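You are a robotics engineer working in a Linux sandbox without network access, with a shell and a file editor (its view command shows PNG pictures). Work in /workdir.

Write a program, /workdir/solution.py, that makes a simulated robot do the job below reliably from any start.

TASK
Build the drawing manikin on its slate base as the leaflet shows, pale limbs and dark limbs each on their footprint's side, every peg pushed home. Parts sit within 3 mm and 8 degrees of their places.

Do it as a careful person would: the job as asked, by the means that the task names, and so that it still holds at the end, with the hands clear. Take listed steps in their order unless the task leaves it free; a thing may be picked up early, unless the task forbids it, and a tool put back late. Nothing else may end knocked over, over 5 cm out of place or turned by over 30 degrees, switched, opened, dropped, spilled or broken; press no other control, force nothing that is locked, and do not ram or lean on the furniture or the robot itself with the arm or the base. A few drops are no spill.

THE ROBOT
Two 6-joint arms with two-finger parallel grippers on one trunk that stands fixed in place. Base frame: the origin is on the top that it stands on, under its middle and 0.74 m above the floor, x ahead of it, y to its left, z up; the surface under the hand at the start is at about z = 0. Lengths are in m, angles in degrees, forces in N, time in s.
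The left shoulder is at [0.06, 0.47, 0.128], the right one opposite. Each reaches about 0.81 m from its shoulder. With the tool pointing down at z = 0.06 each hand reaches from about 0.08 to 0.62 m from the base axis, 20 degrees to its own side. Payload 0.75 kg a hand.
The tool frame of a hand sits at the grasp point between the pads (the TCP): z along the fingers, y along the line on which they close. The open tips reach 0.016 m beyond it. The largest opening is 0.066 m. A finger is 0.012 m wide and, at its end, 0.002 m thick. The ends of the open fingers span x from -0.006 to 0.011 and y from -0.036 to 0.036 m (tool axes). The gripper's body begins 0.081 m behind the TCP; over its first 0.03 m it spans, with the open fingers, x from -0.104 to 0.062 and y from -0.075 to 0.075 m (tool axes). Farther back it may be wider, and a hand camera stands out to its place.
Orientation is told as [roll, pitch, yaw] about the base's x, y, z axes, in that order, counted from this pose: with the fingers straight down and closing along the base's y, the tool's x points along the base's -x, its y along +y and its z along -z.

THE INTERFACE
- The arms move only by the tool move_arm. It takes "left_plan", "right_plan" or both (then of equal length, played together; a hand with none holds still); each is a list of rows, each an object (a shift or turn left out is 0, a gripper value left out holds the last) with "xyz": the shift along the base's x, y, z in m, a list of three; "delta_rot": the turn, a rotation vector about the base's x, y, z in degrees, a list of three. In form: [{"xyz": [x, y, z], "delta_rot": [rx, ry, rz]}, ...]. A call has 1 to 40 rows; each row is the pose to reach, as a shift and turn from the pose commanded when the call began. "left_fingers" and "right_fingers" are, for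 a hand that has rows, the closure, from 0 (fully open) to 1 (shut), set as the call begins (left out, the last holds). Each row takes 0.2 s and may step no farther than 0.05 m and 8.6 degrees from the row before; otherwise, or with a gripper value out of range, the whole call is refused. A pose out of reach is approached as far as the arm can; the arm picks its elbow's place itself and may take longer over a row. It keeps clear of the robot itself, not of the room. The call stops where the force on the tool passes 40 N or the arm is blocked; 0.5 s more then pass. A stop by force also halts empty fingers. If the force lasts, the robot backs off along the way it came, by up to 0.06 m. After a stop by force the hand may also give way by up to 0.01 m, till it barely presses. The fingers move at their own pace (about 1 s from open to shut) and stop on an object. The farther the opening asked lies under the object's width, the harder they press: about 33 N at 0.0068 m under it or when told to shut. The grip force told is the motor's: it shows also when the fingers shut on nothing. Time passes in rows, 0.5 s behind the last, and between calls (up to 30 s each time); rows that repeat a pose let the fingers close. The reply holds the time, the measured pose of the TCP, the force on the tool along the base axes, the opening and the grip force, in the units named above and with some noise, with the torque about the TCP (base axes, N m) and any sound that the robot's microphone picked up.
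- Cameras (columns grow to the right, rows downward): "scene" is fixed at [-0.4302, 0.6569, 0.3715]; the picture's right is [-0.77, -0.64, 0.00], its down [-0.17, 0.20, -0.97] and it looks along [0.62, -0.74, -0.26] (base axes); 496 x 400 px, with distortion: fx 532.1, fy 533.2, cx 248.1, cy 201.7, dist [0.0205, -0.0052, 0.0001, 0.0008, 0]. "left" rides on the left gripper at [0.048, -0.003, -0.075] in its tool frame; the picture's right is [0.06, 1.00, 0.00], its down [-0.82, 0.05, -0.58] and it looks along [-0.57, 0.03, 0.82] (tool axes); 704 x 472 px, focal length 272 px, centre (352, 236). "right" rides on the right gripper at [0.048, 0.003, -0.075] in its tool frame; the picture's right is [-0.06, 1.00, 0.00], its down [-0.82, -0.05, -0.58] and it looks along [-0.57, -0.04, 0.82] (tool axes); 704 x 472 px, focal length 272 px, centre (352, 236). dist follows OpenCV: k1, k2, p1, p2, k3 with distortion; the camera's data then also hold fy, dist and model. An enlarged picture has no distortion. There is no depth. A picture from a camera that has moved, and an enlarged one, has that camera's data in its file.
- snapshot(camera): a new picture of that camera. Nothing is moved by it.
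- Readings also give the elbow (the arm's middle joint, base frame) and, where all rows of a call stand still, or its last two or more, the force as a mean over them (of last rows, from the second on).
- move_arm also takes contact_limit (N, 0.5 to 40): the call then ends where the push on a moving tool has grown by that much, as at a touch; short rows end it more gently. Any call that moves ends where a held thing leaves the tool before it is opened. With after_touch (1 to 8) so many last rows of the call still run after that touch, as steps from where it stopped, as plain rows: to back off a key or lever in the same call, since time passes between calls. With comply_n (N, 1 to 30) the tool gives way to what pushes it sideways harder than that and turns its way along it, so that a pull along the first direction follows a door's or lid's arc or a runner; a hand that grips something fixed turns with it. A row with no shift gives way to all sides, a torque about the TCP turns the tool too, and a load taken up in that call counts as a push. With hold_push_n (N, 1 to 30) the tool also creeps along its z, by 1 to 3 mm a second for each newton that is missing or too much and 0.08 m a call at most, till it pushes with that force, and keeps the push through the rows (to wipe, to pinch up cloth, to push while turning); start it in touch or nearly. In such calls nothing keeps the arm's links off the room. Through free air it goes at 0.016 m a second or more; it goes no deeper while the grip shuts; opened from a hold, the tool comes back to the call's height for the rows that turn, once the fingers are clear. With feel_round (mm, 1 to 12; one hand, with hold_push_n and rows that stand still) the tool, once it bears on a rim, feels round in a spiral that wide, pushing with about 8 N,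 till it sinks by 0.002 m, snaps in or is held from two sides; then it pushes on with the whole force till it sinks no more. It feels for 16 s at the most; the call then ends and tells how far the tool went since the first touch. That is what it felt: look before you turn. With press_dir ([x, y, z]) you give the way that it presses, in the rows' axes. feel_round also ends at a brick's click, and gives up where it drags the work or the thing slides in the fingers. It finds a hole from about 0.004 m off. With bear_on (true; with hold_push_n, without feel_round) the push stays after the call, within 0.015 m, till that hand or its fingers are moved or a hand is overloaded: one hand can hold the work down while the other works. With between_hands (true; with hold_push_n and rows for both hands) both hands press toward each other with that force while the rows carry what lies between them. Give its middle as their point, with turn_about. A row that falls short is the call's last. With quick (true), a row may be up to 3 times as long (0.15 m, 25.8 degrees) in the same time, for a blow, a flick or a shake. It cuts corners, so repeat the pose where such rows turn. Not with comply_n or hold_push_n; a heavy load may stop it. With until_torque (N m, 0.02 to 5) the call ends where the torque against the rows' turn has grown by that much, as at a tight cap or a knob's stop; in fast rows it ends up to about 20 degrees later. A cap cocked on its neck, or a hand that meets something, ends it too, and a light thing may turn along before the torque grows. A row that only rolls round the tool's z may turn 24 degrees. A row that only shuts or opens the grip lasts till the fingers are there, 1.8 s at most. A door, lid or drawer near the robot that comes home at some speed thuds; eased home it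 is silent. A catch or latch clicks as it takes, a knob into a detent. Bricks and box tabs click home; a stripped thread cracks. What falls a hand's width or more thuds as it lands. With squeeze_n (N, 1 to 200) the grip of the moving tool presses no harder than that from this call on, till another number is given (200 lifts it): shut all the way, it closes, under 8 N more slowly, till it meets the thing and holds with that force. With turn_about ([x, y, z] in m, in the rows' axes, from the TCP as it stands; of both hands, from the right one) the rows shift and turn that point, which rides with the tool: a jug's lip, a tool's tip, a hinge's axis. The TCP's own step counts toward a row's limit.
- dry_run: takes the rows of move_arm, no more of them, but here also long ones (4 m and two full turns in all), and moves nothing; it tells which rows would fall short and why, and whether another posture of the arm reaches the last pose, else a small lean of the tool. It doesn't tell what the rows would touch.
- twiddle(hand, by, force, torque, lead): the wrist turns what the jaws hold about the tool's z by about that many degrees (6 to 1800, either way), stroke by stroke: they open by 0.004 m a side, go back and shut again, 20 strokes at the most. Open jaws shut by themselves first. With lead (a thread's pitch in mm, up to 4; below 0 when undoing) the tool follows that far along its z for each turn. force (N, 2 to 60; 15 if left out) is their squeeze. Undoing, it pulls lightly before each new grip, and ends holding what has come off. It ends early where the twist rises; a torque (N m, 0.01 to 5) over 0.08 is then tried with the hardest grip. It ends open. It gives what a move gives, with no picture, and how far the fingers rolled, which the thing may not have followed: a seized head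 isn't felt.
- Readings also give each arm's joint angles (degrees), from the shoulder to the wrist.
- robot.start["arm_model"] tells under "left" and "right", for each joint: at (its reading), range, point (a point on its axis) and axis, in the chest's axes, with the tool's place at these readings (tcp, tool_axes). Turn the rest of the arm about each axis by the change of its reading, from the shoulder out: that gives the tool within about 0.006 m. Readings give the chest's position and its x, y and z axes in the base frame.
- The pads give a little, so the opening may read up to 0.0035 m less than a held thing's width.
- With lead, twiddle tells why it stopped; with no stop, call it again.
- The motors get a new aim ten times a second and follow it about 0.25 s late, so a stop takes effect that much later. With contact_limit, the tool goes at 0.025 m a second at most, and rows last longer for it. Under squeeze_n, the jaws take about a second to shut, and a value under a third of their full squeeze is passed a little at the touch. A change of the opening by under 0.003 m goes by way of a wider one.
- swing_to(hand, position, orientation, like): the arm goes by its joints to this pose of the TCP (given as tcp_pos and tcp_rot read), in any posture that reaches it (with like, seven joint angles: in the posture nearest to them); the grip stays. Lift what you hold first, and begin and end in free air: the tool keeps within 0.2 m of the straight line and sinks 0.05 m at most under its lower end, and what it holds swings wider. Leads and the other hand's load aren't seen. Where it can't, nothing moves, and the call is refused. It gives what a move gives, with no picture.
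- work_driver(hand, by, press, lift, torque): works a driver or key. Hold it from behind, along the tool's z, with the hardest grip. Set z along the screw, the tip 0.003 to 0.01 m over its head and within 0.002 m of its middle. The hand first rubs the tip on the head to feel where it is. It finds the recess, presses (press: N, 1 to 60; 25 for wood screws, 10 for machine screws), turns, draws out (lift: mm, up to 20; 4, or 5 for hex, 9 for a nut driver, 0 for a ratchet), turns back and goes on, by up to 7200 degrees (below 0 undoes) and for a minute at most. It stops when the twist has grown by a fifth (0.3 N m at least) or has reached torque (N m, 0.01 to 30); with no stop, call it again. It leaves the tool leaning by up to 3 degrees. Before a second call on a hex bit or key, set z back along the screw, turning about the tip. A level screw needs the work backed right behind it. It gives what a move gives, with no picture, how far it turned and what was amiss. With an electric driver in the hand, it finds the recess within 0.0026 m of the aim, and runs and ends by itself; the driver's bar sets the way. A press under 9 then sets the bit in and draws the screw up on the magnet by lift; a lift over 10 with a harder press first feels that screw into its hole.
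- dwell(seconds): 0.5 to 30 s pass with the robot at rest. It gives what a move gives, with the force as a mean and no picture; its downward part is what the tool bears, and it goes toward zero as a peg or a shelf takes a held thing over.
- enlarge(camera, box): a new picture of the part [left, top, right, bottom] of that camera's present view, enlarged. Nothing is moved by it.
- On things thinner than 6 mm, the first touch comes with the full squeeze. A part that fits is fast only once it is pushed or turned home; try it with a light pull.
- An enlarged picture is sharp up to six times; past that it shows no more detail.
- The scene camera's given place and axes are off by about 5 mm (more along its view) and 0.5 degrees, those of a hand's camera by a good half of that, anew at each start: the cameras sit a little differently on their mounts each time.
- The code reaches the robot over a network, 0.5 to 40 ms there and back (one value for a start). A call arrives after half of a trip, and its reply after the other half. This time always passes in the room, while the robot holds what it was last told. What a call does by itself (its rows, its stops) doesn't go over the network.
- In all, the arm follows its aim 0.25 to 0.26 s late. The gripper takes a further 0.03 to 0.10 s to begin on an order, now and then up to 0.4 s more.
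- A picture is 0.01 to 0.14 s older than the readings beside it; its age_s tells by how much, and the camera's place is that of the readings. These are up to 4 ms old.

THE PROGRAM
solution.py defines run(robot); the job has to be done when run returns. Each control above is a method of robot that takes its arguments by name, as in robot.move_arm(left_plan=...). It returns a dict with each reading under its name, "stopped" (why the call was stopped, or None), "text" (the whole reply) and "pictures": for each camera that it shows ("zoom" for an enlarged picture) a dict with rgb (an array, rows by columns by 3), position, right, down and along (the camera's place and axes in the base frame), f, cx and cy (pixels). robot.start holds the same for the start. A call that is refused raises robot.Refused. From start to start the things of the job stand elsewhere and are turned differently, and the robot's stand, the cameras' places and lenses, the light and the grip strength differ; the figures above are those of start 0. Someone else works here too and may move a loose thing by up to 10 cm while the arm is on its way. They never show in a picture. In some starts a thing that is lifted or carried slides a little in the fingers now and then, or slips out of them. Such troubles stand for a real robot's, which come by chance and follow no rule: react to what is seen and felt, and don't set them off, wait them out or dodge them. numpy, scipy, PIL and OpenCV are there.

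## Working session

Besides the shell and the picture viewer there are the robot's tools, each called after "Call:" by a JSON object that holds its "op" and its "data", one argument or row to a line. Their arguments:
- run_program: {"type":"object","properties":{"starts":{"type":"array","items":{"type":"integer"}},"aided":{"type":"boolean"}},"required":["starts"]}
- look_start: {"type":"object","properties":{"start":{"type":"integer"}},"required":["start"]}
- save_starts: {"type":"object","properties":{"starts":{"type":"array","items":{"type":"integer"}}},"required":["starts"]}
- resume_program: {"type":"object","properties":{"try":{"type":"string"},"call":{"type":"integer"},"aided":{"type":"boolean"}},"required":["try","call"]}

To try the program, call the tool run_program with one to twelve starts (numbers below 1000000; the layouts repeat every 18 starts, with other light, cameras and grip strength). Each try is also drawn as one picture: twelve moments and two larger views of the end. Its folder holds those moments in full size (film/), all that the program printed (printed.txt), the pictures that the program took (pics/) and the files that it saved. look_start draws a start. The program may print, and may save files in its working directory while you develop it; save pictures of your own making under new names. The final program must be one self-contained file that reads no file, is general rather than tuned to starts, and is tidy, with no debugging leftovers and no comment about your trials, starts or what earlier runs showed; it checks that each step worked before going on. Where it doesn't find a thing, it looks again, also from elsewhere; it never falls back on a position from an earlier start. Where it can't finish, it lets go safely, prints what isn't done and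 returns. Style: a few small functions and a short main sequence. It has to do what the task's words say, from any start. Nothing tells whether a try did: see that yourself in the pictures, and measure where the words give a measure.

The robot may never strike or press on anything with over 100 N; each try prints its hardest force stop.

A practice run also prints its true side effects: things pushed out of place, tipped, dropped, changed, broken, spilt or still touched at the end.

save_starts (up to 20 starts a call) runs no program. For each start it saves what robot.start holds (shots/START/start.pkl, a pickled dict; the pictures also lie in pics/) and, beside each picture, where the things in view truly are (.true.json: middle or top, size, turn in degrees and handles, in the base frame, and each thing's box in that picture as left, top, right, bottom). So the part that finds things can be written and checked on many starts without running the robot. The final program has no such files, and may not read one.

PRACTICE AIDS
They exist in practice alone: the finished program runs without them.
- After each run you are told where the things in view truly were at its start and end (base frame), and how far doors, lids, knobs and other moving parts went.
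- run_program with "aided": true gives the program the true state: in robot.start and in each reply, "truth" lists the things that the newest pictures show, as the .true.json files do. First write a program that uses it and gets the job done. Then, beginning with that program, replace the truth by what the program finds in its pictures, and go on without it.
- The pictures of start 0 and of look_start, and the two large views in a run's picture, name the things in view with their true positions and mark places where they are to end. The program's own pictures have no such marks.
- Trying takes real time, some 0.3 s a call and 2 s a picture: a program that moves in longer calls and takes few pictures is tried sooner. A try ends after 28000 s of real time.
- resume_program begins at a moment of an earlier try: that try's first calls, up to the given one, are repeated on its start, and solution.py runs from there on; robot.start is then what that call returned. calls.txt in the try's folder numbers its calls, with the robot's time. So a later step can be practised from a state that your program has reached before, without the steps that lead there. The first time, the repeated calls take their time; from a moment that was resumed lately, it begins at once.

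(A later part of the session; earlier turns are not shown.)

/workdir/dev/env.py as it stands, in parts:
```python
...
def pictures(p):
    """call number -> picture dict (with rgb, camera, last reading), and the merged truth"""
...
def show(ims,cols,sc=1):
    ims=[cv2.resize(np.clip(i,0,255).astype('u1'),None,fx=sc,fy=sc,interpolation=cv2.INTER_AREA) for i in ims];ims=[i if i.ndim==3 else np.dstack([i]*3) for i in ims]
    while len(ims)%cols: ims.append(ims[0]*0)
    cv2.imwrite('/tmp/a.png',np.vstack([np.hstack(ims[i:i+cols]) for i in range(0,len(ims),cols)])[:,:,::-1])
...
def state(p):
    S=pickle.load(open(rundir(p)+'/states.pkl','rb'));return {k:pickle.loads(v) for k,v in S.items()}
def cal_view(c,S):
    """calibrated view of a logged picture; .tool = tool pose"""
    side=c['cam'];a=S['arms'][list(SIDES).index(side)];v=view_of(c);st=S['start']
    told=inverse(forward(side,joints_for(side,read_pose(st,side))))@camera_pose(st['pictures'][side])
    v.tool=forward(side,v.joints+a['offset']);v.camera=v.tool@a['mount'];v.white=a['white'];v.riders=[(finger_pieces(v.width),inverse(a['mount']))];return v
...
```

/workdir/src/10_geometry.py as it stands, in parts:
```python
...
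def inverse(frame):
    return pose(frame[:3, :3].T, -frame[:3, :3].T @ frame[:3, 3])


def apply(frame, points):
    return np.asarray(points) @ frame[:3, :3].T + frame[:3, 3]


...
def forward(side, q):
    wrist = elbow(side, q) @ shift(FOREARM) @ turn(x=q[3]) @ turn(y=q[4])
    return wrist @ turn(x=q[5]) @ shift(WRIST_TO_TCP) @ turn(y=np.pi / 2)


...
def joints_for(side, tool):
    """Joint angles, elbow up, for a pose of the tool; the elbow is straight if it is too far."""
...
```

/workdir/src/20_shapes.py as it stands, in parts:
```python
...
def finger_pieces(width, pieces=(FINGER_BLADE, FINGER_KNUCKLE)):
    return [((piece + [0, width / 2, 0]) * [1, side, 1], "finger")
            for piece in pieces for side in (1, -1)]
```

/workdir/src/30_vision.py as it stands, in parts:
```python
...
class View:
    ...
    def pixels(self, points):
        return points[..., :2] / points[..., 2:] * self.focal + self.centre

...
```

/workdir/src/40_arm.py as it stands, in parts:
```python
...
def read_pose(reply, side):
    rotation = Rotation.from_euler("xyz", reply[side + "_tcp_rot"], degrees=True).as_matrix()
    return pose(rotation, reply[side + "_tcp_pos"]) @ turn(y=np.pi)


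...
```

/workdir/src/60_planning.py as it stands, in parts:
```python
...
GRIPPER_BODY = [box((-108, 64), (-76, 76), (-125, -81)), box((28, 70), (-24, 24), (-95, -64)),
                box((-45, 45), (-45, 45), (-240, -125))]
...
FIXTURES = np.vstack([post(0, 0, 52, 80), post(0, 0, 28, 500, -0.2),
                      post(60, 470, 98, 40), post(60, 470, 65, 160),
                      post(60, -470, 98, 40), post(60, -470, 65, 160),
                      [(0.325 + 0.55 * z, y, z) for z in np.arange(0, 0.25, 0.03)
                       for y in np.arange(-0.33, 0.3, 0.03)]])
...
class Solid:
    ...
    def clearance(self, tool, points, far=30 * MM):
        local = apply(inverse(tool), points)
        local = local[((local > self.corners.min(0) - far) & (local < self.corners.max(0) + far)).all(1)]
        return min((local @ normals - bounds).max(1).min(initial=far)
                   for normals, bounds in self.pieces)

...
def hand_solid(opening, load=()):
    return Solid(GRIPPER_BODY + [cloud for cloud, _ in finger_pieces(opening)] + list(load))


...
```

Call:
{"op": "run_program", "data": {
  "starts": [121,122,123,124,125,126,127,128,129,130,131,132]
}}

```text
start 121: the program ran to its end; ended at 1027 s after 710 calls; force stops 0; side effects: none; picture: runs/043_start121/film.png
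truly, at the start (base frame, m): manikin base middle [0.158, -0.014, 0.015], turned -71.0 degrees; pale manikin upper arm middle [0.141, 0.25, 0.022], turned 91.0 degrees; pale manikin forearm middle [0.197, 0.177, 0.042], turned -89.0 degrees; pale manikin hand middle [0.086, 0.247, 0.028], turned -89.0 degrees; dark manikin upper arm middle [0.093, -0.253, 0.022], turned -85.0 degrees; dark manikin forearm middle [0.141, -0.175, 0.042], turned -85.0 degrees; dark manikin hand middle [0.038, -0.256, 0.028], turned 95.0 degrees; manikin pelvis middle [0.245, 0.317, 0.039], turned -89.0 degrees; pale manikin foot middle [0.077, 0.18, 0.027], turned -89.0 degrees; pale manikin shin middle [0.211, 0.242, 0.051], turned -89.0 degrees; pale manikin thigh middle [0.262, 0.183, 0.053], turned -89.0 degrees; dark manikin foot middle [0.022, -0.19, 0.027], turned -85.0 degrees; dark manikin shin middle [0.162, -0.238, 0.051], turned -85.0 degrees; dark manikin thigh middle [0.206, -0.174, 0.053], turned -85.0 degrees; manikin chest middle [0.203, -0.31, 0.045], turned 5.0 degrees; manikin neck middle [0.085, 0.32, 0.023], turned -89.0 degrees
truly, at the end (base frame, m): manikin base middle [0.158, -0.014, 0.015], turned -71.0 degrees; pale manikin upper arm middle [0.135, 0.051, 0.303], turned 109.0 degrees; pale manikin forearm middle [0.126, 0.078, 0.338], turned -98.0 degrees; pale manikin hand middle [0.126, 0.076, 0.38], turned -71.0 degrees; dark manikin upper arm middle [0.18, -0.079, 0.303], turned -71.0 degrees; dark manikin forearm middle [0.189, -0.107, 0.338], turned -87.0 degrees; dark manikin hand middle [0.189, -0.104, 0.38], turned 108.0 degrees; manikin pelvis middle [0.157, -0.014, 0.231], turned -71.0 degrees; pale manikin foot middle [0.143, -0.001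, 0.04], turned -71.0 degrees; pale manikin shin middle [0.152, 0.002, 0.09], turned -120.0 degrees; pale manikin thigh middle [0.152, 0.002, 0.167], turned -127.0 degrees; dark manikin foot middle [0.154, -0.033, 0.04], turned -71.0 degrees; dark manikin shin middle [0.163, -0.03, 0.09], turned -40.0 degrees; dark manikin thigh middle [0.163, -0.03, 0.167], turned -28.0 degrees; manikin chest middle [0.157, -0.014, 0.287], turned -71.0 degrees; manikin neck middle [0.157, -0.014, 0.327], turned 8.0 degrees
the pelvis is not where it was

start 122: the program ran to its end; ended at 916 s after 649 calls; force stops 0; side effects: none; picture: runs/043_start122/film.png
truly, at the start (base frame, m): manikin base middle [0.167, 0.006, 0.015], turned -64.0 degrees; pale manikin upper arm middle [0.109, 0.226, 0.022], turned 87.0 degrees; pale manikin forearm middle [0.161, 0.149, 0.042], turned -93.0 degrees; pale manikin hand middle [0.054, 0.226, 0.028], turned -93.0 degrees; dark manikin upper arm middle [0.104, -0.237, 0.022], turned -77.0 degrees; dark manikin forearm middle [0.141, -0.153, 0.042], turned -77.0 degrees; dark manikin hand middle [0.05, -0.247, 0.028], turned 103.0 degrees; manikin pelvis middle [0.217, 0.287, 0.039], turned -93.0 degrees; pale manikin foot middle [0.041, 0.16, 0.027], turned -93.0 degrees; pale manikin shin middle [0.179, 0.214, 0.051], turned -93.0 degrees; pale manikin thigh middle [0.226, 0.151, 0.053], turned -93.0 degrees; dark manikin foot middle [0.025, -0.184, 0.027], turned -77.0 degrees; dark manikin shin middle [0.17, -0.213, 0.051], turned -77.0 degrees; dark manikin thigh middle [0.206, -0.143, 0.053], turned -77.0 degrees; manikin chest middle [0.221, -0.278, 0.045], turned 13.0 degrees; manikin neck middle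 [0.057, 0.299, 0.023], turned -93.0 degrees
truly, at the end (base frame, m): manikin base middle [0.168, 0.006, 0.015], turned -64.0 degrees; pale manikin upper arm middle [0.138, 0.067, 0.303], turned 116.0 degrees; pale manikin forearm middle [0.125, 0.093, 0.338], turned -66.0 degrees; pale manikin hand middle [0.126, 0.091, 0.38], turned -64.0 degrees; dark manikin upper arm middle [0.198, -0.057, 0.303], turned -64.0 degrees; dark manikin forearm middle [0.21, -0.083, 0.338], turned -86.0 degrees; dark manikin hand middle [0.209, -0.081, 0.38], turned 115.0 degrees; manikin pelvis middle [0.168, 0.005, 0.231], turned -64.0 degrees; pale manikin foot middle [0.151, 0.016, 0.04], turned -63.0 degrees; pale manikin shin middle [0.16, 0.021, 0.09], turned -100.0 degrees; pale manikin thigh middle [0.16, 0.021, 0.167], turned -97.0 degrees; dark manikin foot middle [0.166, -0.014, 0.04], turned -64.0 degrees; dark manikin shin middle [0.175, -0.01, 0.09], turned -29.0 degrees; dark manikin thigh middle [0.175, -0.01, 0.167], turned -12.0 degrees; manikin chest middle [0.168, 0.005, 0.287], turned -64.0 degrees; manikin neck middle [0.168, 0.005, 0.327], turned 0.0 degrees

start 123: the program ran to its end; ended at 1055 s after 749 calls; force stops 0; side effects: none; picture: runs/043_start123/film.png
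truly, at the start (base frame, m): manikin base middle [0.214, -0.057, 0.015], turned -52.0 degrees; pale manikin upper arm middle [0.099, 0.215, 0.022], turned 85.0 degrees; pale manikin forearm middle [0.148, 0.137, 0.042], turned -95.0 degrees; pale manikin hand middle [0.044, 0.218, 0.028], turned -95.0 degrees; dark manikin upper arm middle [0.121, -0.275, 0.022], turned -90.0 degrees; dark manikin forearm middle [0.176, -0.201, 0.042], turned -90.0 degrees; dark manikin hand middle [0.066, -0.273, 0.028], turned 90.0 degrees; manikin pelvis middle [0.209, 0.272, 0.039], turned -95.0 degrees; pale manikin foot middle [0.028, 0.152, 0.027], turned -95.0 degrees; pale manikin shin middle [0.168, 0.2, 0.051], turned -95.0 degrees; pale manikin thigh middle [0.213, 0.136, 0.053], turned -95.0 degrees; dark manikin foot middle [0.056, -0.206, 0.027], turned -90.0 degrees; dark manikin shin middle [0.191, -0.266, 0.051], turned -90.0 degrees; dark manikin thigh middle [0.241, -0.206, 0.053], turned -90.0 degrees; manikin chest middle [0.226, -0.341, 0.045], turned 0.0 degrees; manikin neck middle [0.05, 0.29, 0.023], turned -95.0 degrees
truly, at the end (base frame, m): manikin base middle [0.214, -0.057, 0.015], turned -52.0 degrees; pale manikin upper arm middle [0.172, -0.003, 0.303], turned 128.0 degrees; pale manikin forearm middle [0.154, 0.02, 0.338], turned -81.0 degrees; pale manikin hand middle [0.155, 0.018, 0.38], turned -52.0 degrees; dark manikin upper arm middle [0.257, -0.111, 0.303], turned -52.0 degrees; dark manikin forearm middle [0.275, -0.134, 0.338], turned -101.0 degrees; dark manikin hand middle [0.274, -0.133, 0.38], turned 127.0 degrees; manikin pelvis middle [0.215, -0.057, 0.231], turned -52.0 degrees; pale manikin foot middle [0.196, -0.05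, 0.04], turned -51.0 degrees; pale manikin shin middle [0.204, -0.043, 0.09], turned -92.0 degrees; pale manikin thigh middle [0.204, -0.043, 0.167], turned -75.0 degrees; dark manikin foot middle [0.217, -0.076, 0.04], turned -52.0 degrees; dark manikin shin middle [0.225, -0.07, 0.09], turned -21.0 degrees; dark manikin thigh middle [0.225, -0.07, 0.167], turned -2.0 degrees; manikin chest middle [0.215, -0.057, 0.287], turned -52.0 degrees; manikin neck middle [0.215, -0.057, 0.327], turned 34.0 degrees
the chest is not where it was

start 124: the program ran to its end; ended at 1003 s after 761 calls; force stops 0; side effects: none; picture: runs/043_start124/film.png
truly, at the start (base frame, m): manikin base middle [0.162, -0.041, 0.015], turned -64.0 degrees; pale manikin upper arm middle [0.138, 0.168, 0.022], turned 91.0 degrees; pale manikin forearm middle [0.194, 0.095, 0.042], turned -89.0 degrees; pale manikin hand middle [0.083, 0.166, 0.028], turned -89.0 degrees; dark manikin upper arm middle [0.113, -0.269, 0.022], turned -85.0 degrees; dark manikin forearm middle [0.162, -0.191, 0.042], turned -85.0 degrees; dark manikin hand middle [0.058, -0.272, 0.028], turned 95.0 degrees; manikin pelvis middle [0.242, 0.236, 0.039], turned -89.0 degrees; pale manikin foot middle [0.074, 0.098, 0.027], turned -89.0 degrees; pale manikin shin middle [0.208, 0.16, 0.051], turned -89.0 degrees; pale manikin thigh middle [0.259, 0.101, 0.053], turned -89.0 degrees; dark manikin foot middle [0.042, -0.206, 0.027], turned -85.0 degrees; dark manikin shin middle [0.182, -0.255, 0.051], turned -85.0 degrees; dark manikin thigh middle [0.227, -0.191, 0.053], turned -85.0 degrees; manikin chest middle [0.223, -0.326, 0.045], turned 5.0 degrees; manikin neck middle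 [0.082, 0.238, 0.023], turned -89.0 degrees
truly, at the end (base frame, m): manikin base middle [0.162, -0.041, 0.015], turned -64.0 degrees; pale manikin upper arm middle [0.132, 0.021, 0.303], turned 116.0 degrees; pale manikin forearm middle [0.119, 0.047, 0.338], turned -124.0 degrees; pale manikin hand middle [0.12, 0.045, 0.38], turned -64.0 degrees; dark manikin upper arm middle [0.192, -0.103, 0.303], turned -64.0 degrees; dark manikin forearm middle [0.204, -0.129, 0.338], turned -65.0 degrees; dark manikin hand middle [0.203, -0.127, 0.38], turned 112.0 degrees; manikin pelvis middle [0.162, -0.041, 0.231], turned -64.0 degrees; pale manikin foot middle [0.146, -0.03, 0.04], turned -64.0 degrees; pale manikin shin middle [0.155, -0.026, 0.09], turned -105.0 degrees; pale manikin thigh middle [0.155, -0.025, 0.167], turned -93.0 degrees; dark manikin foot middle [0.161, -0.061, 0.04], turned -64.0 degrees; dark manikin shin middle [0.17, -0.056, 0.09], turned -24.0 degrees; dark manikin thigh middle [0.17, -0.056, 0.167], turned -9.0 degrees; manikin chest middle [0.162, -0.041, 0.287], turned -64.0 degrees; manikin neck middle [0.162, -0.041, 0.327], turned 17.0 degrees

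start 125: the program ran to its end; ended at 1151 s after 783 calls; force stops 2, the hardest at 40 N; side effects: none; picture: runs/043_start125/film.png
truly, at the start (base frame, m): manikin base middle [0.167, 0.028, 0.015], turned -88.0 degrees; pale manikin forearm middle [0.17, 0.208, 0.042], turned -80.0 degrees; pale manikin hand middle [0.049, 0.26, 0.028], turned -80.0 degrees; dark manikin upper arm middle [0.1, -0.173, 0.022], turned -88.0 degrees; dark manikin forearm middle [0.153, -0.098, 0.042], turned -88.0 degrees; dark manikin hand middle [0.045, -0.173, 0.028], turned 92.0 degrees; manikin pelvis middle [0.195, 0.355, 0.039], turned -80.0 degrees; pale manikin foot middle [0.051, 0.192, 0.027], turned -80.0 degrees; pale manikin shin middle [0.174, 0.275, 0.051], turned -80.0 degrees; pale manikin thigh middle [0.234, 0.224, 0.053], turned -80.0 degrees; dark manikin foot middle [0.033, -0.106, 0.027], turned -88.0 degrees; dark manikin shin middle [0.17, -0.162, 0.051], turned -88.0 degrees; dark manikin thigh middle [0.218, -0.101, 0.053], turned -88.0 degrees; manikin chest middle [0.207, -0.236, 0.045], turned 2.0 degrees; manikin neck middle [0.037, 0.332, 0.023], turned -80.0 degrees; manikin head middle [0.047, -0.246, 0.031], turned -88.0 degrees
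truly, at the end (base frame, m): manikin base middle [0.167, 0.028, 0.015], turned -88.0 degrees; pale manikin upper arm middle [0.165, 0.096, 0.303], turned 92.0 degrees; pale manikin forearm middle [0.164, 0.125, 0.338], turned -80.0 degrees; pale manikin hand middle [0.164, 0.123, 0.38], turned -92.0 degrees; dark manikin upper arm middle [0.169, -0.041, 0.303], turned -88.0 degrees; dark manikin forearm middle [0.17, -0.07, 0.338], turned -63.0 degrees; dark manikin hand middle [0.17, -0.068, 0.38], turned 91.0 degrees; manikin pelvis middle [0.167, 0.027, 0.231], turned -88.0 degrees; pale manikin foot middle [0.156, 0.044, 0.04], turned -88.0 degrees; pale manikin shin middle [0.166, 0.045, 0.09], turned -90.0 degrees; pale manikin thigh middle [0.166, 0.045, 0.167], turned -79.0 degrees; dark manikin foot middle [0.158, 0.01, 0.04], turned -88.0 degrees; dark manikin shin middle [0.167, 0.011, 0.09], turned -66.0 degrees; dark manikin thigh middle [0.167, 0.01, 0.167], turned -69.0 degrees; manikin chest middle [0.167, 0.027, 0.287], turned -88.0 degrees; manikin neck middle [0.167, 0.027, 0.327], turned 93.0 degrees
stopped in row 12 (left hand): the held thing left the tool; the commanded pose is now the measured one
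stopped in row 5 (left hand): the force on the tool passed its limit at 40 N (the readings are from after the stop); the commanded pose is now the measured one
stopped in row 5 (left hand): the force on the tool passed its limit at 40 N (the readings are from after the stop); the commanded pose is now the measured one

start 126: the program ran to its end; ended at 962 s after 693 calls; force stops 0; side effects: none; picture: runs/043_start126/film.png
truly, at the start (base frame, m): manikin base middle [0.185, -0.041, 0.015], turned -71.0 degrees; pale manikin upper arm middle [0.122, 0.189, 0.022], turned 100.0 degrees; pale manikin forearm middle [0.188, 0.126, 0.042], turned -80.0 degrees; pale manikin hand middle [0.068, 0.178, 0.028], turned -80.0 degrees; dark manikin upper arm middle [0.096, -0.269, 0.022], turned -91.0 degrees; dark manikin forearm middle [0.152, -0.196, 0.042], turned -91.0 degrees; dark manikin hand middle [0.041, -0.266, 0.028], turned 89.0 degrees; manikin pelvis middle [0.214, 0.272, 0.039], turned -80.0 degrees; pale manikin shin middle [0.192, 0.192, 0.051], turned -80.0 degrees; pale manikin thigh middle [0.251, 0.141, 0.053], turned -80.0 degrees; dark manikin foot middle [0.032, -0.199, 0.027], turned -91.0 degrees; dark manikin shin middle [0.166, -0.261, 0.051], turned -91.0 degrees; dark manikin thigh middle [0.217, -0.201, 0.053], turned -91.0 degrees; manikin chest middle [0.2, -0.336, 0.045], turned -1.0 degrees; manikin neck middle [0.055, 0.25, 0.023], turned -80.0 degrees; manikin head middle [0.04, -0.339, 0.031], turned -91.0 degrees
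truly, at the end (base frame, m): manikin base middle [0.185, -0.041, 0.015], turned -71.0 degrees; pale manikin upper arm middle [0.163, 0.025, 0.303], turned 109.0 degrees; pale manikin forearm middle [0.154, 0.052, 0.338], turned -51.0 degrees; pale manikin hand middle [0.155, 0.05, 0.38], turned -71.0 degrees; dark manikin upper arm middle [0.208, -0.106, 0.303], turned -71.0 degrees; dark manikin forearm middle [0.217, -0.133, 0.338], turned -92.0 degrees; dark manikin hand middle [0.217, -0.131, 0.38], turned 109.0 degrees; manikin pelvis middle [0.185, -0.041, 0.231], turned -71.0 degrees; pale manikin foot middle [0.17, -0.028, 0.04], turned -71.0 degrees; pale manikin shin middle [0.18, -0.025, 0.09], turned -82.0 degrees; pale manikin thigh middle [0.18, -0.025, 0.167], turned -88.0 degrees; dark manikin foot middle [0.181, -0.06, 0.04], turned -71.0 degrees; dark manikin shin middle [0.191, -0.057, 0.09], turned -46.0 degrees; dark manikin thigh middle [0.191, -0.057, 0.167], turned -57.0 degrees; manikin chest middle [0.185, -0.041, 0.287], turned -71.0 degrees; manikin neck middle [0.185, -0.041, 0.327], turned 175.0 degrees
the right hand falls short

start 127: the program ran to its end; ended at 901 s after 635 calls; force stops 0; side effects: none; picture: runs/043_start127/film.png
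truly, at the start (base frame, m): manikin base middle [0.157, -0.002, 0.015], turned -104.0 degrees; pale manikin upper arm middle [0.129, 0.211, 0.022], turned 95.0 degrees; pale manikin forearm middle [0.19, 0.142, 0.042], turned -85.0 degrees; pale manikin hand middle [0.074, 0.205, 0.028], turned -85.0 degrees; dark manikin upper arm middle [0.12, -0.265, 0.022], turned -94.0 degrees; dark manikin forearm middle [0.18, -0.196, 0.042], turned -94.0 degrees; dark manikin hand middle [0.065, -0.259, 0.028], turned 86.0 degrees; manikin pelvis middle [0.228, 0.286, 0.039], turned -85.0 degrees; pale manikin foot middle [0.07, 0.138, 0.027], turned -85.0 degrees; pale manikin shin middle [0.2, 0.208, 0.051], turned -85.0 degrees; pale manikin thigh middle [0.254, 0.152, 0.053], turned -85.0 degrees; dark manikin foot middle [0.06, -0.192, 0.027], turned -94.0 degrees; dark manikin shin middle [0.19, -0.262, 0.051], turned -94.0 degrees; dark manikin thigh middle [0.244, -0.206, 0.053], turned -94.0 degrees; manikin chest middle [0.219, -0.339, 0.045], turned -4.0 degrees; manikin neck middle [0.069, 0.278, 0.023], turned -85.0 degrees
truly, at the end (base frame, m): manikin base middle [0.157, -0.002, 0.015], turned -104.0 degrees; pale manikin upper arm middle [0.172, 0.065, 0.303], turned 77.0 degrees; pale manikin forearm middle [0.179, 0.093, 0.338], turned -14.0 degrees; pale manikin hand middle [0.178, 0.091, 0.38], turned -104.0 degrees; dark manikin upper arm middle [0.141, -0.069, 0.303], turned -103.0 degrees; dark manikin forearm middle [0.135, -0.097, 0.338], turned -100.0 degrees; dark manikin hand middle [0.135, -0.095, 0.38], turned 75.0 degrees; manikin pelvis middle [0.157, -0.002, 0.231], turned -103.0 degrees; pale manikin foot middle [0.151, 0.017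, 0.04], turned -104.0 degrees; pale manikin shin middle [0.161, 0.015, 0.09], turned -87.0 degrees; pale manikin thigh middle [0.161, 0.015, 0.167], turned -79.0 degrees; dark manikin foot middle [0.143, -0.016, 0.04], turned -104.0 degrees; dark manikin shin middle [0.153, -0.018, 0.09], turned -90.0 degrees; dark manikin thigh middle [0.153, -0.018, 0.167], turned -59.0 degrees; manikin chest middle [0.157, -0.002, 0.287], turned -103.0 degrees; manikin neck middle [0.157, -0.002, 0.327], turned 1.0 degrees

start 128: the program ran to its end; ended at 941 s after 684 calls; force stops 0; side effects: none; picture: runs/043_start128/film.png
truly, at the start (base frame, m): manikin base middle [0.158, -0.058, 0.015], turned -89.0 degrees; pale manikin upper arm middle [0.127, 0.187, 0.022], turned 99.0 degrees; pale manikin forearm middle [0.192, 0.122, 0.042], turned -81.0 degrees; pale manikin hand middle [0.073, 0.176, 0.028], turned -81.0 degrees; dark manikin upper arm middle [0.119, -0.273, 0.022], turned -94.0 degrees; dark manikin forearm middle [0.179, -0.204, 0.042], turned -94.0 degrees; dark manikin hand middle [0.064, -0.267, 0.028], turned 86.0 degrees; manikin pelvis middle [0.22, 0.268, 0.039], turned -81.0 degrees; pale manikin foot middle [0.073, 0.109, 0.027], turned -81.0 degrees; pale manikin shin middle [0.197, 0.189, 0.051], turned -81.0 degrees; pale manikin thigh middle [0.256, 0.137, 0.053], turned -81.0 degrees; dark manikin foot middle [0.059, -0.199, 0.027], turned -94.0 degrees; dark manikin shin middle [0.189, -0.27, 0.051], turned -94.0 degrees; dark manikin thigh middle [0.244, -0.214, 0.053], turned -94.0 degrees; manikin chest middle [0.218, -0.347, 0.045], turned -4.0 degrees; manikin neck middle [0.062, 0.249, 0.023], turned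 -81.0 degrees
truly, at the end (base frame, m): manikin base middle [0.158, -0.058, 0.015], turned -89.0 degrees; pale manikin upper arm middle [0.157, 0.011, 0.303], turned 91.0 degrees; pale manikin forearm middle [0.156, 0.04, 0.338], turned -66.0 degrees; pale manikin hand middle [0.156, 0.037, 0.38], turned -87.0 degrees; dark manikin upper arm middle [0.16, -0.127, 0.303], turned -89.0 degrees; dark manikin forearm middle [0.161, -0.156, 0.338], turned -169.0 degrees; dark manikin hand middle [0.161, -0.154, 0.38], turned 91.0 degrees; manikin pelvis middle [0.158, -0.058, 0.231], turned -89.0 degrees; pale manikin foot middle [0.148, -0.041, 0.04], turned -89.0 degrees; pale manikin shin middle [0.158, -0.041, 0.09], turned -88.0 degrees; pale manikin thigh middle [0.158, -0.041, 0.167], turned -91.0 degrees; dark manikin foot middle [0.149, -0.075, 0.04], turned -89.0 degrees; dark manikin shin middle [0.159, -0.075, 0.09], turned -58.0 degrees; dark manikin thigh middle [0.159, -0.075, 0.167], turned -45.0 degrees; manikin chest middle [0.158, -0.058, 0.287], turned -89.0 degrees; manikin neck middle [0.158, -0.058, 0.327], turned -168.0 degrees

start 129: the program ran to its end; ended at 906 s after 638 calls; force stops 0; side effects: none; picture: runs/043_start129/film.png
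truly, at the start (base frame, m): manikin base middle [0.173, 0.023, 0.015], turned -101.0 degrees; pale manikin upper arm middle [0.103, 0.235, 0.022], turned 97.0 degrees; pale manikin forearm middle [0.166, 0.168, 0.042], turned -83.0 degrees; pale manikin hand middle [0.048, 0.226, 0.028], turned -83.0 degrees; dark manikin upper arm middle [0.115, -0.263, 0.022], turned -91.0 degrees; dark manikin forearm middle [0.171, -0.19, 0.042], turned -91.0 degrees; dark manikin hand middle [0.06, -0.261, 0.028], turned 89.0 degrees; manikin pelvis middle [0.199, 0.313, 0.039], turned -83.0 degrees; pale manikin foot middle [0.046, 0.159, 0.027], turned -83.0 degrees; pale manikin shin middle [0.173, 0.234, 0.051], turned -83.0 degrees; pale manikin thigh middle [0.23, 0.181, 0.053], turned -83.0 degrees; dark manikin foot middle [0.051, -0.194, 0.027], turned -91.0 degrees; dark manikin shin middle [0.185, -0.256, 0.051], turned -91.0 degrees; dark manikin thigh middle [0.236, -0.196, 0.053], turned -91.0 degrees; manikin chest middle [0.219, -0.331, 0.045], turned -1.0 degrees; manikin neck middle [0.04, 0.299, 0.023], turned -83.0 degrees
truly, at the end (base frame, m): manikin base middle [0.173, 0.023, 0.015], turned -101.0 degrees; pale manikin upper arm middle [0.185, 0.09, 0.303], turned 79.0 degrees; pale manikin forearm middle [0.191, 0.119, 0.338], turned -102.0 degrees; pale manikin hand middle [0.19, 0.116, 0.38], turned -101.0 degrees; dark manikin upper arm middle [0.16, -0.045, 0.303], turned -101.0 degrees; dark manikin forearm middle [0.155, -0.074, 0.338], turned -81.0 degrees; dark manikin hand middle [0.155, -0.072, 0.38], turned 79.0 degrees; manikin pelvis middle [0.173, 0.023, 0.231], turned -101.0 degrees; pale manikin foot middle [0.166, 0.042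, 0.04], turned -101.0 degrees; pale manikin shin middle [0.176, 0.04, 0.09], turned -88.0 degrees; pale manikin thigh middle [0.176, 0.04, 0.167], turned -87.0 degrees; dark manikin foot middle [0.16, 0.008, 0.04], turned -101.0 degrees; dark manikin shin middle [0.169, 0.006, 0.09], turned -85.0 degrees; dark manikin thigh middle [0.169, 0.006, 0.167], turned -52.0 degrees; manikin chest middle [0.173, 0.023, 0.287], turned -101.0 degrees; manikin neck middle [0.173, 0.023, 0.327], turned 30.0 degrees

start 130: the program ran to its end; ended at 946 s after 667 calls; force stops 0; side effects: none; picture: runs/043_start130/film.png
truly, at the start (base frame, m): manikin base middle [0.17, 0.041, 0.015], turned -73.0 degrees; pale manikin upper arm middle [0.1, 0.257, 0.022], turned 89.0 degrees; pale manikin forearm middle [0.153, 0.182, 0.042], turned -91.0 degrees; pale manikin hand middle [0.045, 0.257, 0.028], turned -91.0 degrees; dark manikin upper arm middle [0.148, -0.207, 0.022], turned -83.0 degrees; dark manikin forearm middle [0.193, -0.127, 0.042], turned -83.0 degrees; dark manikin hand middle [0.093, -0.213, 0.028], turned 97.0 degrees; manikin pelvis middle [0.207, 0.321, 0.039], turned -91.0 degrees; pale manikin foot middle [0.033, 0.19, 0.027], turned -91.0 degrees; pale manikin shin middle [0.17, 0.246, 0.051], turned -91.0 degrees; pale manikin thigh middle [0.218, 0.185, 0.053], turned -91.0 degrees; dark manikin foot middle [0.075, -0.147, 0.027], turned -83.0 degrees; dark manikin shin middle [0.216, -0.19, 0.051], turned -83.0 degrees; dark manikin thigh middle [0.258, -0.124, 0.053], turned -83.0 degrees; manikin chest middle [0.26, -0.26, 0.045], turned 7.0 degrees; manikin neck middle [0.047, 0.33, 0.023], turned -91.0 degrees
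truly, at the end (base frame, m): manikin base middle [0.17, 0.041, 0.015], turned -73.0 degrees; pale manikin upper arm middle [0.15, 0.107, 0.303], turned 107.0 degrees; pale manikin forearm middle [0.142, 0.135, 0.338], turned -29.0 degrees; pale manikin hand middle [0.143, 0.133, 0.38], turned -72.0 degrees; dark manikin upper arm middle [0.19, -0.025, 0.303], turned -73.0 degrees; dark manikin forearm middle [0.199, -0.052, 0.338], turned -98.0 degrees; dark manikin hand middle [0.199, -0.05, 0.38], turned 108.0 degrees; manikin pelvis middle [0.17, 0.041, 0.231], turned -73.0 degrees; pale manikin foot middle [0.155, 0.054, 0.04], turned -73.0 degrees; pale manikin shin middle [0.165, 0.057, 0.09], turned -98.0 degrees; pale manikin thigh middle [0.165, 0.058, 0.167], turned -82.0 degrees; dark manikin foot middle [0.165, 0.022, 0.04], turned -73.0 degrees; dark manikin shin middle [0.175, 0.025, 0.09], turned -30.0 degrees; dark manikin thigh middle [0.175, 0.025, 0.167], turned -23.0 degrees; manikin chest middle [0.17, 0.041, 0.287], turned -73.0 degrees; manikin neck middle [0.17, 0.041, 0.327], turned 136.0 degrees

start 131: the program ran to its end; ended at 1054 s after 722 calls; force stops 0; side effects: none; picture: runs/043_start131/film.png
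truly, at the start (base frame, m): manikin base middle [0.18, 0.04, 0.015], turned -102.0 degrees; pale manikin upper arm middle [0.09, 0.264, 0.022], turned 95.0 degrees; pale manikin forearm middle [0.151, 0.195, 0.042], turned -85.0 degrees; pale manikin hand middle [0.035, 0.258, 0.028], turned -85.0 degrees; dark manikin upper arm middle [0.15, -0.192, 0.022], turned -83.0 degrees; dark manikin forearm middle [0.196, -0.112, 0.042], turned -83.0 degrees; dark manikin hand middle [0.095, -0.197, 0.028], turned 97.0 degrees; pale manikin foot middle [0.031, 0.19, 0.027], turned -85.0 degrees; pale manikin shin middle [0.16, 0.261, 0.051], turned -85.0 degrees; pale manikin thigh middle [0.215, 0.205, 0.053], turned -85.0 degrees; dark manikin foot middle [0.077, -0.132, 0.027], turned -83.0 degrees; dark manikin shin middle [0.218, -0.175, 0.051], turned -83.0 degrees; dark manikin thigh middle [0.261, -0.11, 0.053], turned -83.0 degrees; manikin chest middle [0.262, -0.246, 0.045], turned 7.0 degrees; manikin neck middle [0.029, 0.331, 0.023], turned -85.0 degrees; manikin head middle [0.103, -0.269, 0.031], turned -83.0 degrees
truly, at the end (base frame, m): manikin base middle [0.18, 0.041, 0.015], turned -102.0 degrees; pale manikin upper arm middle [0.194, 0.108, 0.303], turned 78.0 degrees; pale manikin forearm middle [0.2, 0.136, 0.338], turned -108.0 degrees; pale manikin hand middle [0.2, 0.134, 0.38], turned -101.0 degrees; dark manikin upper arm middle [0.166, -0.027, 0.303], turned -102.0 degrees; dark manikin forearm middle [0.16, -0.055, 0.338], turned -99.0 degrees; dark manikin hand middle [0.16, -0.053, 0.38], turned 77.0 degrees; manikin pelvis middle [0.18, 0.041, 0.231], turned -102.0 degrees; pale manikin foot middle [0.174, 0.059, 0.04], turned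 -103.0 degrees; pale manikin shin middle [0.183, 0.057, 0.09], turned -98.0 degrees; pale manikin thigh middle [0.183, 0.057, 0.167], turned -90.0 degrees; dark manikin foot middle [0.166, 0.026, 0.04], turned -102.0 degrees; dark manikin shin middle [0.176, 0.024, 0.09], turned -83.0 degrees; dark manikin thigh middle [0.176, 0.024, 0.167], turned -46.0 degrees; manikin chest middle [0.18, 0.041, 0.287], turned -102.0 degrees; manikin neck middle [0.18, 0.041, 0.327], turned -174.0 degrees
the chest is not where it was
the peg for the chest is not where it was

start 132: the program ran to its end; ended at 1002 s after 713 calls; force stops 0; side effects: none; picture: runs/043_start132/film.png
truly, at the start (base frame, m): manikin base middle [0.204, 0.044, 0.015], turned -77.0 degrees; pale manikin upper arm middle [0.101, 0.266, 0.022], turned 102.0 degrees; pale manikin forearm middle [0.171, 0.206, 0.042], turned -78.0 degrees; pale manikin hand middle [0.048, 0.253, 0.028], turned -78.0 degrees; dark manikin upper arm middle [0.103, -0.215, 0.022], turned -90.0 degrees; dark manikin forearm middle [0.158, -0.141, 0.042], turned -90.0 degrees; dark manikin hand middle [0.048, -0.214, 0.028], turned 90.0 degrees; manikin pelvis middle [0.19, 0.353, 0.039], turned -78.0 degrees; pale manikin foot middle [0.052, 0.185, 0.027], turned -78.0 degrees; pale manikin shin middle [0.172, 0.272, 0.051], turned -78.0 degrees; pale manikin thigh middle [0.233, 0.224, 0.053], turned -78.0 degrees; dark manikin foot middle [0.038, -0.147, 0.027], turned -90.0 degrees; dark manikin shin middle [0.173, -0.206, 0.051], turned -90.0 degrees; dark manikin thigh middle [0.223, -0.146, 0.053], turned -90.0 degrees; manikin chest middle [0.209, -0.281, 0.045], turned 0.0 degrees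; manikin neck middle [0.033, 0.324, 0.023], turned -78.0 degrees
truly, at the end (base frame, m): manikin base middle [0.204, 0.044, 0.015], turned -77.0 degrees; pale manikin upper arm middle [0.189, 0.111, 0.303], turned 103.0 degrees; pale manikin forearm middle [0.183, 0.139, 0.338], turned -48.0 degrees; pale manikin hand middle [0.183, 0.137, 0.38], turned -76.0 degrees; dark manikin upper arm middle [0.22, -0.023, 0.303], turned -77.0 degrees; dark manikin forearm middle [0.226, -0.051, 0.338], turned -107.0 degrees; dark manikin hand middle [0.226, -0.049, 0.38], turned 100.0 degrees; manikin pelvis middle [0.204, 0.044, 0.231], turned -77.0 degrees; pale manikin foot middle [0.191, 0.059, 0.04], turned -77.0 degrees; pale manikin shin middle [0.2, 0.061, 0.09], turned -85.0 degrees; pale manikin thigh middle [0.2, 0.061, 0.167], turned -78.0 degrees; dark manikin foot middle [0.198, 0.026, 0.04], turned -78.0 degrees; dark manikin shin middle [0.208, 0.028, 0.09], turned -55.0 degrees; dark manikin thigh middle [0.208, 0.028, 0.167], turned -59.0 degrees; manikin chest middle [0.204, 0.044, 0.287], turned -77.0 degrees; manikin neck middle [0.204, 0.044, 0.327], turned 177.0 degrees
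```

```bash
cd /workdir; grep -v "\] down\|route" runs/043_start125/dbg.txt | grep -B8 -A32 "left the tool" | cut -c1-170 | head -70; echo; grep -v "\] down\|route" runs/043_start131/dbg.txt | grep -B10 -A12 "peg for" | cut -c1-170
```

```text
[257] check [ 0.05 -0.03 -0.05  0.03  0.04  0.01] 0.85 0.88  dt(-0.1,0.0,0.0,0.0)
[257] ===== pelvis 257
[257] costs [2.93 2.93 5.21 5.21]
[259] grip left 5.00 [-36.54 -22.37 152.95  -4.55  45.72  45.77] [-75.19  16.44  68.95  -1.3   89.65  12.78]
[262] locate [ 0.1  -0.43 -0.98  0.11 -0.05 -0.51] 0.84 0.98 
[265] locate [ 0.26  0.1  -0.41  0.15 -0.16  0.24] 0.82 0.99 
[267] grasp err [ 0.38  0.19 -0.24  0.01  0.05 -0.32]
[268] width 34.40 35.50
[269] NOTE move_arm {'stopped': 'stopped in row 12 (left hand): the held thing left the tool; the commanded pose is now the measured one', 'stopped in row 12 (left hand)'
[269] TROUBLE stopped in row 12 (left hand): the held thing left the tool; the commanded pose is now the measured one
[277] check [-0.04 -0.06  0.15  0.05 -0.08 -0.01] 0.82 0.88  pt(0.2,0.1,-0.1,-0.0)
[277] ===== pelvis 277
[285] seen pale upper arm 0.88 
[285] seen pale forearm 0.91 
[285] seen pale hand 0.91 
[285] seen neck 0.79 
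[285] fallen pelvis 0.92 95.09 
[291] examined pelvis 0.91 95.59 
[296] costs [5.77 5.77 5.82 5.82]
[298] grip left 70.00 [-100.3   -13.57  151.29   22.61   62.88   54.9 ] [-54.52  38.93  51.69 -65.72 120.51 104.01]
[300] locate [ 1.34 -0.4   1.36  0.79 -0.1   0.02] 0.80 0.98 
[303] locate [ 0.19  0.34 -0.51 -0.49  0.07 -0.11] 0.82 0.99 
[304] NOTE move_arm {'stopped': 'stopped in row 5 (left hand): the force on the tool passed its limit at 40 N (the readings are from after the stop); the commanded pose i
[304] TROUBLE stopped in row 5 (left hand): the force on the tool passed its limit at 40 N (the readings are from after the stop); the commanded pose is now the measured 
[305] NOTE move_arm {'stops so far': '1, the hardest at 40 N'}
[306] NOTE move_arm {'stops so far': '1, the hardest at 40 N'}
[307] NOTE move_arm {'stops so far': '1, the hardest at 40 N'}
[308] NOTE move_arm {'stops so far': '1, the hardest at 40 N'}
[309] NOTE swing_to {'stops so far': '1, the hardest at 40 N'}
[312] check [-0.02 -0.07  0.2   0.05 -0.08 -0.01] 0.83 0.90  pt(0.2,0.1,-0.1,-0.0)
[312] ===== pelvis 312
[313] NOTE move_arm {'stops so far': '1, the hardest at 40 N'}
[315] NOTE move_arm {'stops so far': '1, the hardest at 40 N'}
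[317] NOTE move_arm {'stops so far': '1, the hardest at 40 N'}
[319] NOTE move_arm {'stops so far': '1, the hardest at 40 N'}
[322] NOTE move_arm {'stops so far': '1, the hardest at 40 N'}
[330] NOTE move_arm {'stops so far': '1, the hardest at 40 N'}
[332] NOTE move_arm {'stops so far': '1, the hardest at 40 N'}
[334] NOTE move_arm {'stops so far': '1, the hardest at 40 N'}
[336] costs [5.77 5.77 5.81 5.81]
[337] NOTE move_arm {'stops so far': '1, the hardest at 40 N'}
[338] grip left 70.00 [-99.86 -13.44 151.07  22.71  63.22  55.49] [-54.36  38.48  52.87 -65.49 120.32 104.22]

[320] costs [5.76 5.76 9.17 9.17]
[322] grip right 25.00 [  57.5    12.91  112.09   14.57   76.13 -150.52] [77.54 17.32 57.77  0.04 79.5  -0.1 ]
[324] locate [ 0.43  0.48  0.95  0.02 -0.02 -0.09] 0.90 0.98 
[327] locate [ 0.13 -0.18 -0.17  0.12 -0.14 -0.01] 0.86 0.98 
[329] grasp err [ 0.23 -0.19 -0.03  0.13 -0.1   0.12]
[330] width 36.20 38.00
[334] held [-0.02  0.01  0.06  0.08  0.09  0.02] 0.85
[334] figure [-0.47 -1.07  0.41 -0.01 -0.01 -0.05] 0.86 pp(0.0,0.0,-0.0,-0.0)
[336] held [-0.04 -0.    0.14  0.04 -0.29 -0.06] 0.87
[336] figure [ 0.17 -0.51  0.67 -0.11 -0.14 -0.15] 0.32 pp(0.0,0.0,-0.0,-0.0)
[336] TROUBLE the peg for the chest is not where it was
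[338] put right 0.00 [ 54.68 -21.85 151.5    6.94  26.25 -13.3 ] [ 199.74 -254.26    9.  ]
[363] examined chest 0.91 0.11 
[368] check [-0.01  0.01 -0.04 -0.07  0.07  0.25] 0.87 0.88  pp(-0.0,-0.1,0.1,0.3)
[368] ===== chest 368
[368] costs [0.47 0.47 1.55 1.55]
[370] grip right 25.00 [ 54.83 -21.33 151.78   7.95  25.01 -14.69] [77.57 17.38 57.7   0.05 79.54 -0.17]
[373] locate [ 0.31 -1.67  0.04 -0.1  -0.02 -0.04] 0.91 0.99 
[376] locate [ 0.41  0.38 -0.27 -0.26  0.04 -0.08] 0.84 0.98 
[377] grasp err [-0.66 -0.07  0.51 -0.03 -0.07 -0.1 ]
[378] width 36.40 38.00
[382] held [-0.44 -0.    0.29  0.56  0.07  0.49] 0.85
[382] figure [-0.44 -1.6   0.5  -0.03 -0.08 -0.13] 0.85 pp(0.0,0.0,-0.0,-0.1)
```

```bash
cd /workdir && export OMP_NUM_THREADS=1; grep -v "\] down\|route\|'stops so far': '[0-9], the hardest at 40 N'}" runs/043_start125/dbg.txt | awk '/^\[338\]/{p=1} p&&n++<30' | cut -c1-170; python3 dev/ov.py runs/043_start131 2 0.8 334 336; cp /tmp/a.png /tmp/b.png;  python3 dev/ov.py runs/043_start125 2 0.8 289 291 300 303
```

```text
[338] grip left 70.00 [-99.86 -13.44 151.07  22.71  63.22  55.49] [-54.36  38.48  52.87 -65.49 120.32 104.22]
[340] locate [-0.13 -0.33  0.38  0.47 -0.02  0.08] 0.80 0.98 
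[343] locate [ 0.07  0.11 -0.36 -0.72  0.12 -0.13] 0.82 0.99 
[344] NOTE move_arm {'stopped': 'stopped in row 5 (left hand): the force on the tool passed its limit at 40 N (the readings are from after the stop); the commanded pose i
[344] TROUBLE stopped in row 5 (left hand): the force on the tool passed its limit at 40 N (the readings are from after the stop); the commanded pose is now the measured 
[352] check [-0.03 -0.06  0.19  0.05 -0.08 -0.01] 0.83 0.89  pt(0.2,0.0,-0.1,-0.0)
[352] ===== pelvis 352
[367] costs [0.79 0.79 0.84 0.84]
[369] grip left 86.00 [-82.56 -19.65 151.31  10.28  58.97  79.39] [-53.17  42.    57.77 -78.44 122.89 104.48]
[371] locate [-0.46 -0.48  0.07 -0.29  0.41  0.16] 0.86 0.98 
[374] locate [ 0.1   0.18 -0.36 -0.26 -0.46 -0.11] 0.86 0.98 
[376] grasp err [-0.09 -0.08  0.08  0.12  0.09  0.12]
[377] width 29.00 31.00
[378] put left 11.95 [ -2.46  21.01 133.97 -46.89  91.18 159.05] [214.39 315.55  13.49]
[402] examined pelvis 0.92 0.28 
[402] costs [0.84 0.84 0.86 0.86]
[404] grip left 20.00 [-48.17 -24.24 157.52   7.23  26.95 -14.85] [-73.88   5.7   86.01  -4.76  68.85  14.7 ]
[406] locate [ 0.33 -0.61  0.17 -0.02 -0.02 -0.2 ] 0.88 0.98 
[409] locate [ 0.33  0.3  -0.03  0.17  0.06  0.12] 0.84 0.98 
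[410] grasp err [ 0.62  0.07  0.6  -0.06 -0.04  0.03]
[411] width 34.40 35.50
[415] held [-0.68  0.09  0.37 -0.13  0.03 -0.09] 0.74
[415] figure [-1.11 -1.23  0.92  0.11 -0.28 -0.31] 0.81 
[417] held [ 0.27 -0.01 -0.33  0.17  0.23  0.45] 0.82
[417] figure [-0.05 -0.37  0.19 -0.02  0.04  0.08] 0.80 
[440] check [-0.18  0.26 -0.27 -0.21  0.25  0.14] 0.84 0.89  pp(-0.3,-0.2,0.3,0.1)
[440] ===== chest 440
[440] costs [1.87 1.87 2.01 2.01]
[442] grip right 25.00 [  44.9     7.32  120.2    17.52   72.16 -145.32] [ 74.16  15.32  60.62   8.03  79.86 -18.13]
[445] locate [ 0.69  1.03 -0.22 -0.   -0.01  0.06] 0.92 0.99 
```

View /tmp/a.png

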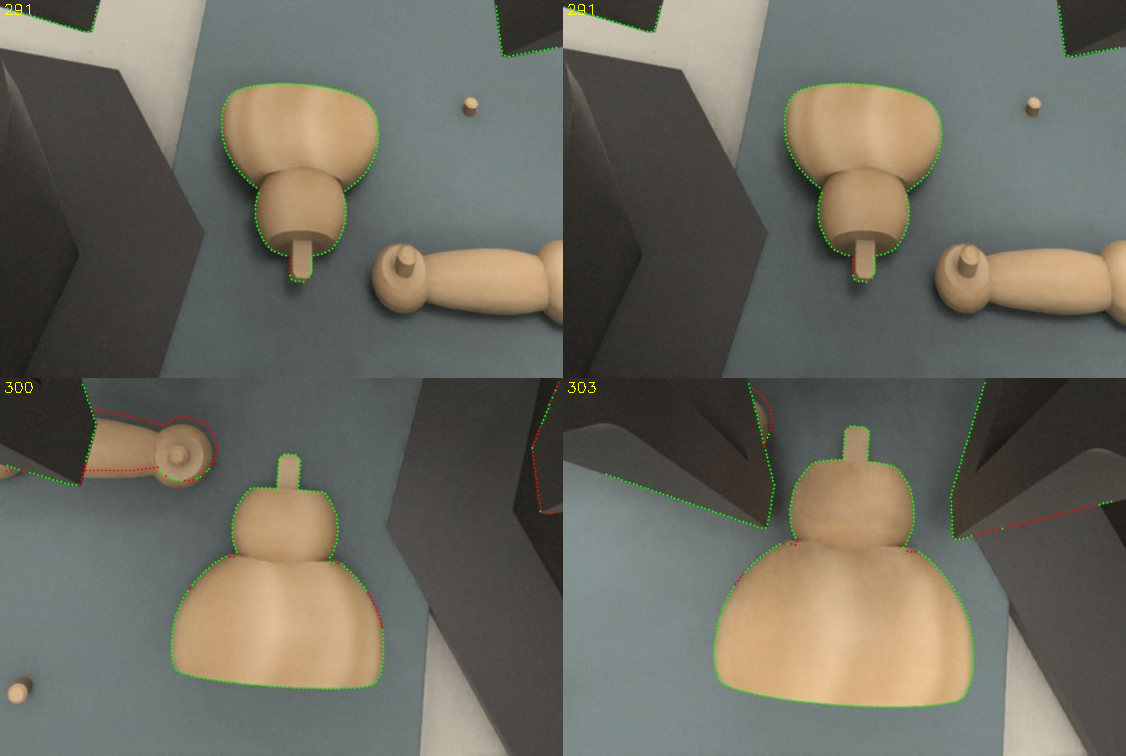

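View /tmp/b.png

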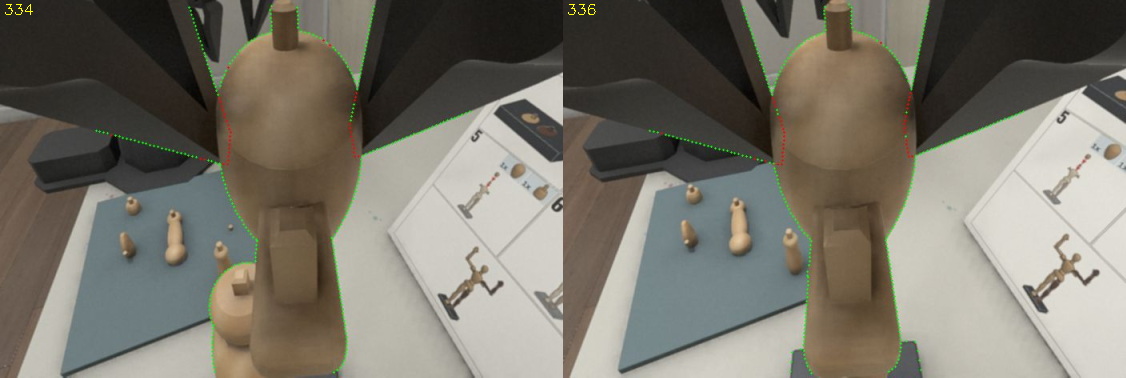

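```bash
cd /workdir && export OMP_NUM_THREADS=1; grep -c MISSED runs/043*/dbg.txt | tr '\n' ' ' | sed 's/runs.043_//g;s/.dbg.txt//g'; echo; grep -c RESEAT runs/043*/dbg.txt | tr '\n' ' '| sed 's/runs.043_//g;s/.dbg.txt//g'; cat > /tmp/t.py <<'E'
exec(open('/workdir/dev/env.py').read())
r='043_start125';P,_,D=pictures(r);S=state(r)[277];a=S['arms'][0]
for n in (302,304,344):
    l=D['log'][n-1];rep=l['reply'];T=forward('left',joints_for('left',read_pose(rep,'left'))+a['offset'])
    print(n,T[:3,3]*1e3,T[:3,2],rep['left_contact_force'],rep['left_wrist_torque'],rep['left_width'])
    for c,_ in finger_pieces(rep['left_width'])[:2]:
        p=apply(T,c)*1e3;print('   r',np.hypot(p[:,0]-60,p[:,1]-470),'z',p[:,2])
    for c in GRIPPER_BODY[:1]:
        p=apply(T,c)*1e3;print('   body r',np.hypot(p[:,0]-60,p[:,1]-470),'z',p[:,2])
    print('  clear',hand_solid(rep['left_width']).clearance(T,FIXTURES)*1e3)
ims=[]
for n in (279,287,291,300):
    v=cal_view(P[n],S);im=np.clip(v.image*1.5,0,255).astype('u1').copy();p=apply(inverse(v.camera),FIXTURES);p=p[p[:,2]>.02]
    for q in v.pixels(p):
        if np.abs(q).max()<2000: cv2.circle(im,(int(q[0]),int(q[1])),2,(255,0,0),-1)
    ims.append(im)
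show(ims,2)
E
python3 /tmp/t.py
```

```text
start121:0 start122:0 start123:0 start124:0 start125:0 start126:0 start127:0 start128:0 start129:0 start130:0 start131:0 start132:0 
start121:0 start122:0 start123:0 start124:0 start125:0 start126:0 start127:0 start128:0 start129:0 start130:0 start131:0 start132:1 302 [105.63 330.4   51.52] [ 0.39  0.24 -0.89] [-1.1, 0.0, 4.2] [0.19, -0.02, 0.14] 0.04
   r [166.62 164.56 168.07 178.04 198.17 181.19] z [37.43 33.44 36.5  74.41 84.14 87.17]
   r [127.94 125.68 126.32 127.79 109.44 126.44] z [44.08 40.06 43.68 83.   99.18 96.45]
   body r [161.01 141.14 270.21 255.03  96.03  94.94 245.08 240.59] z [128.34  89.33 103.07  64.06 202.6  163.59 177.33 138.32]
  clear 20.362818071841588
304 [108.3  328.66  41.67] [ 0.4   0.24 -0.89] [-0.7, 2.9, 6.6] [-0.54, 0.21, -0.09] 0.0387
   r [168.55 166.79 170.03 180.1  199.18 182.09] z [28.32 24.21 27.42 65.03 75.74 78.32]
   r [130.78 128.9  129.16 131.12 111.14 128.27] z [33.75 29.61 33.3  72.09 88.24 85.97]
   body r [165.1  145.38 273.5  258.88  94.14  93.16 244.24 240.44] z [115.16  76.2   93.84  54.88 191.37 152.41 170.05 131.09]
  clear 21.013897358411597
344 [106.64 326.76  42.12] [ 0.4   0.23 -0.89] [-1.5, 1.9, 7.3] [-0.55, 0.2, -0.12] 0.0385
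   r [169.73 168.02 171.21 181.24 200.23 183.13] z [28.76 24.7  27.87 65.83 76.4  78.91]
   r [132.11 130.28 130.48 132.42 112.33 129.47] z [34.   29.92 33.54 72.66 88.51 86.3 ]
   body r [165.58 146.17 274.47 260.13  94.87  94.03 245.02 241.37] z [116.21  77.12  95.52  56.43 191.57 152.47 170.88 131.78]
  clear 21.881299052610284
```

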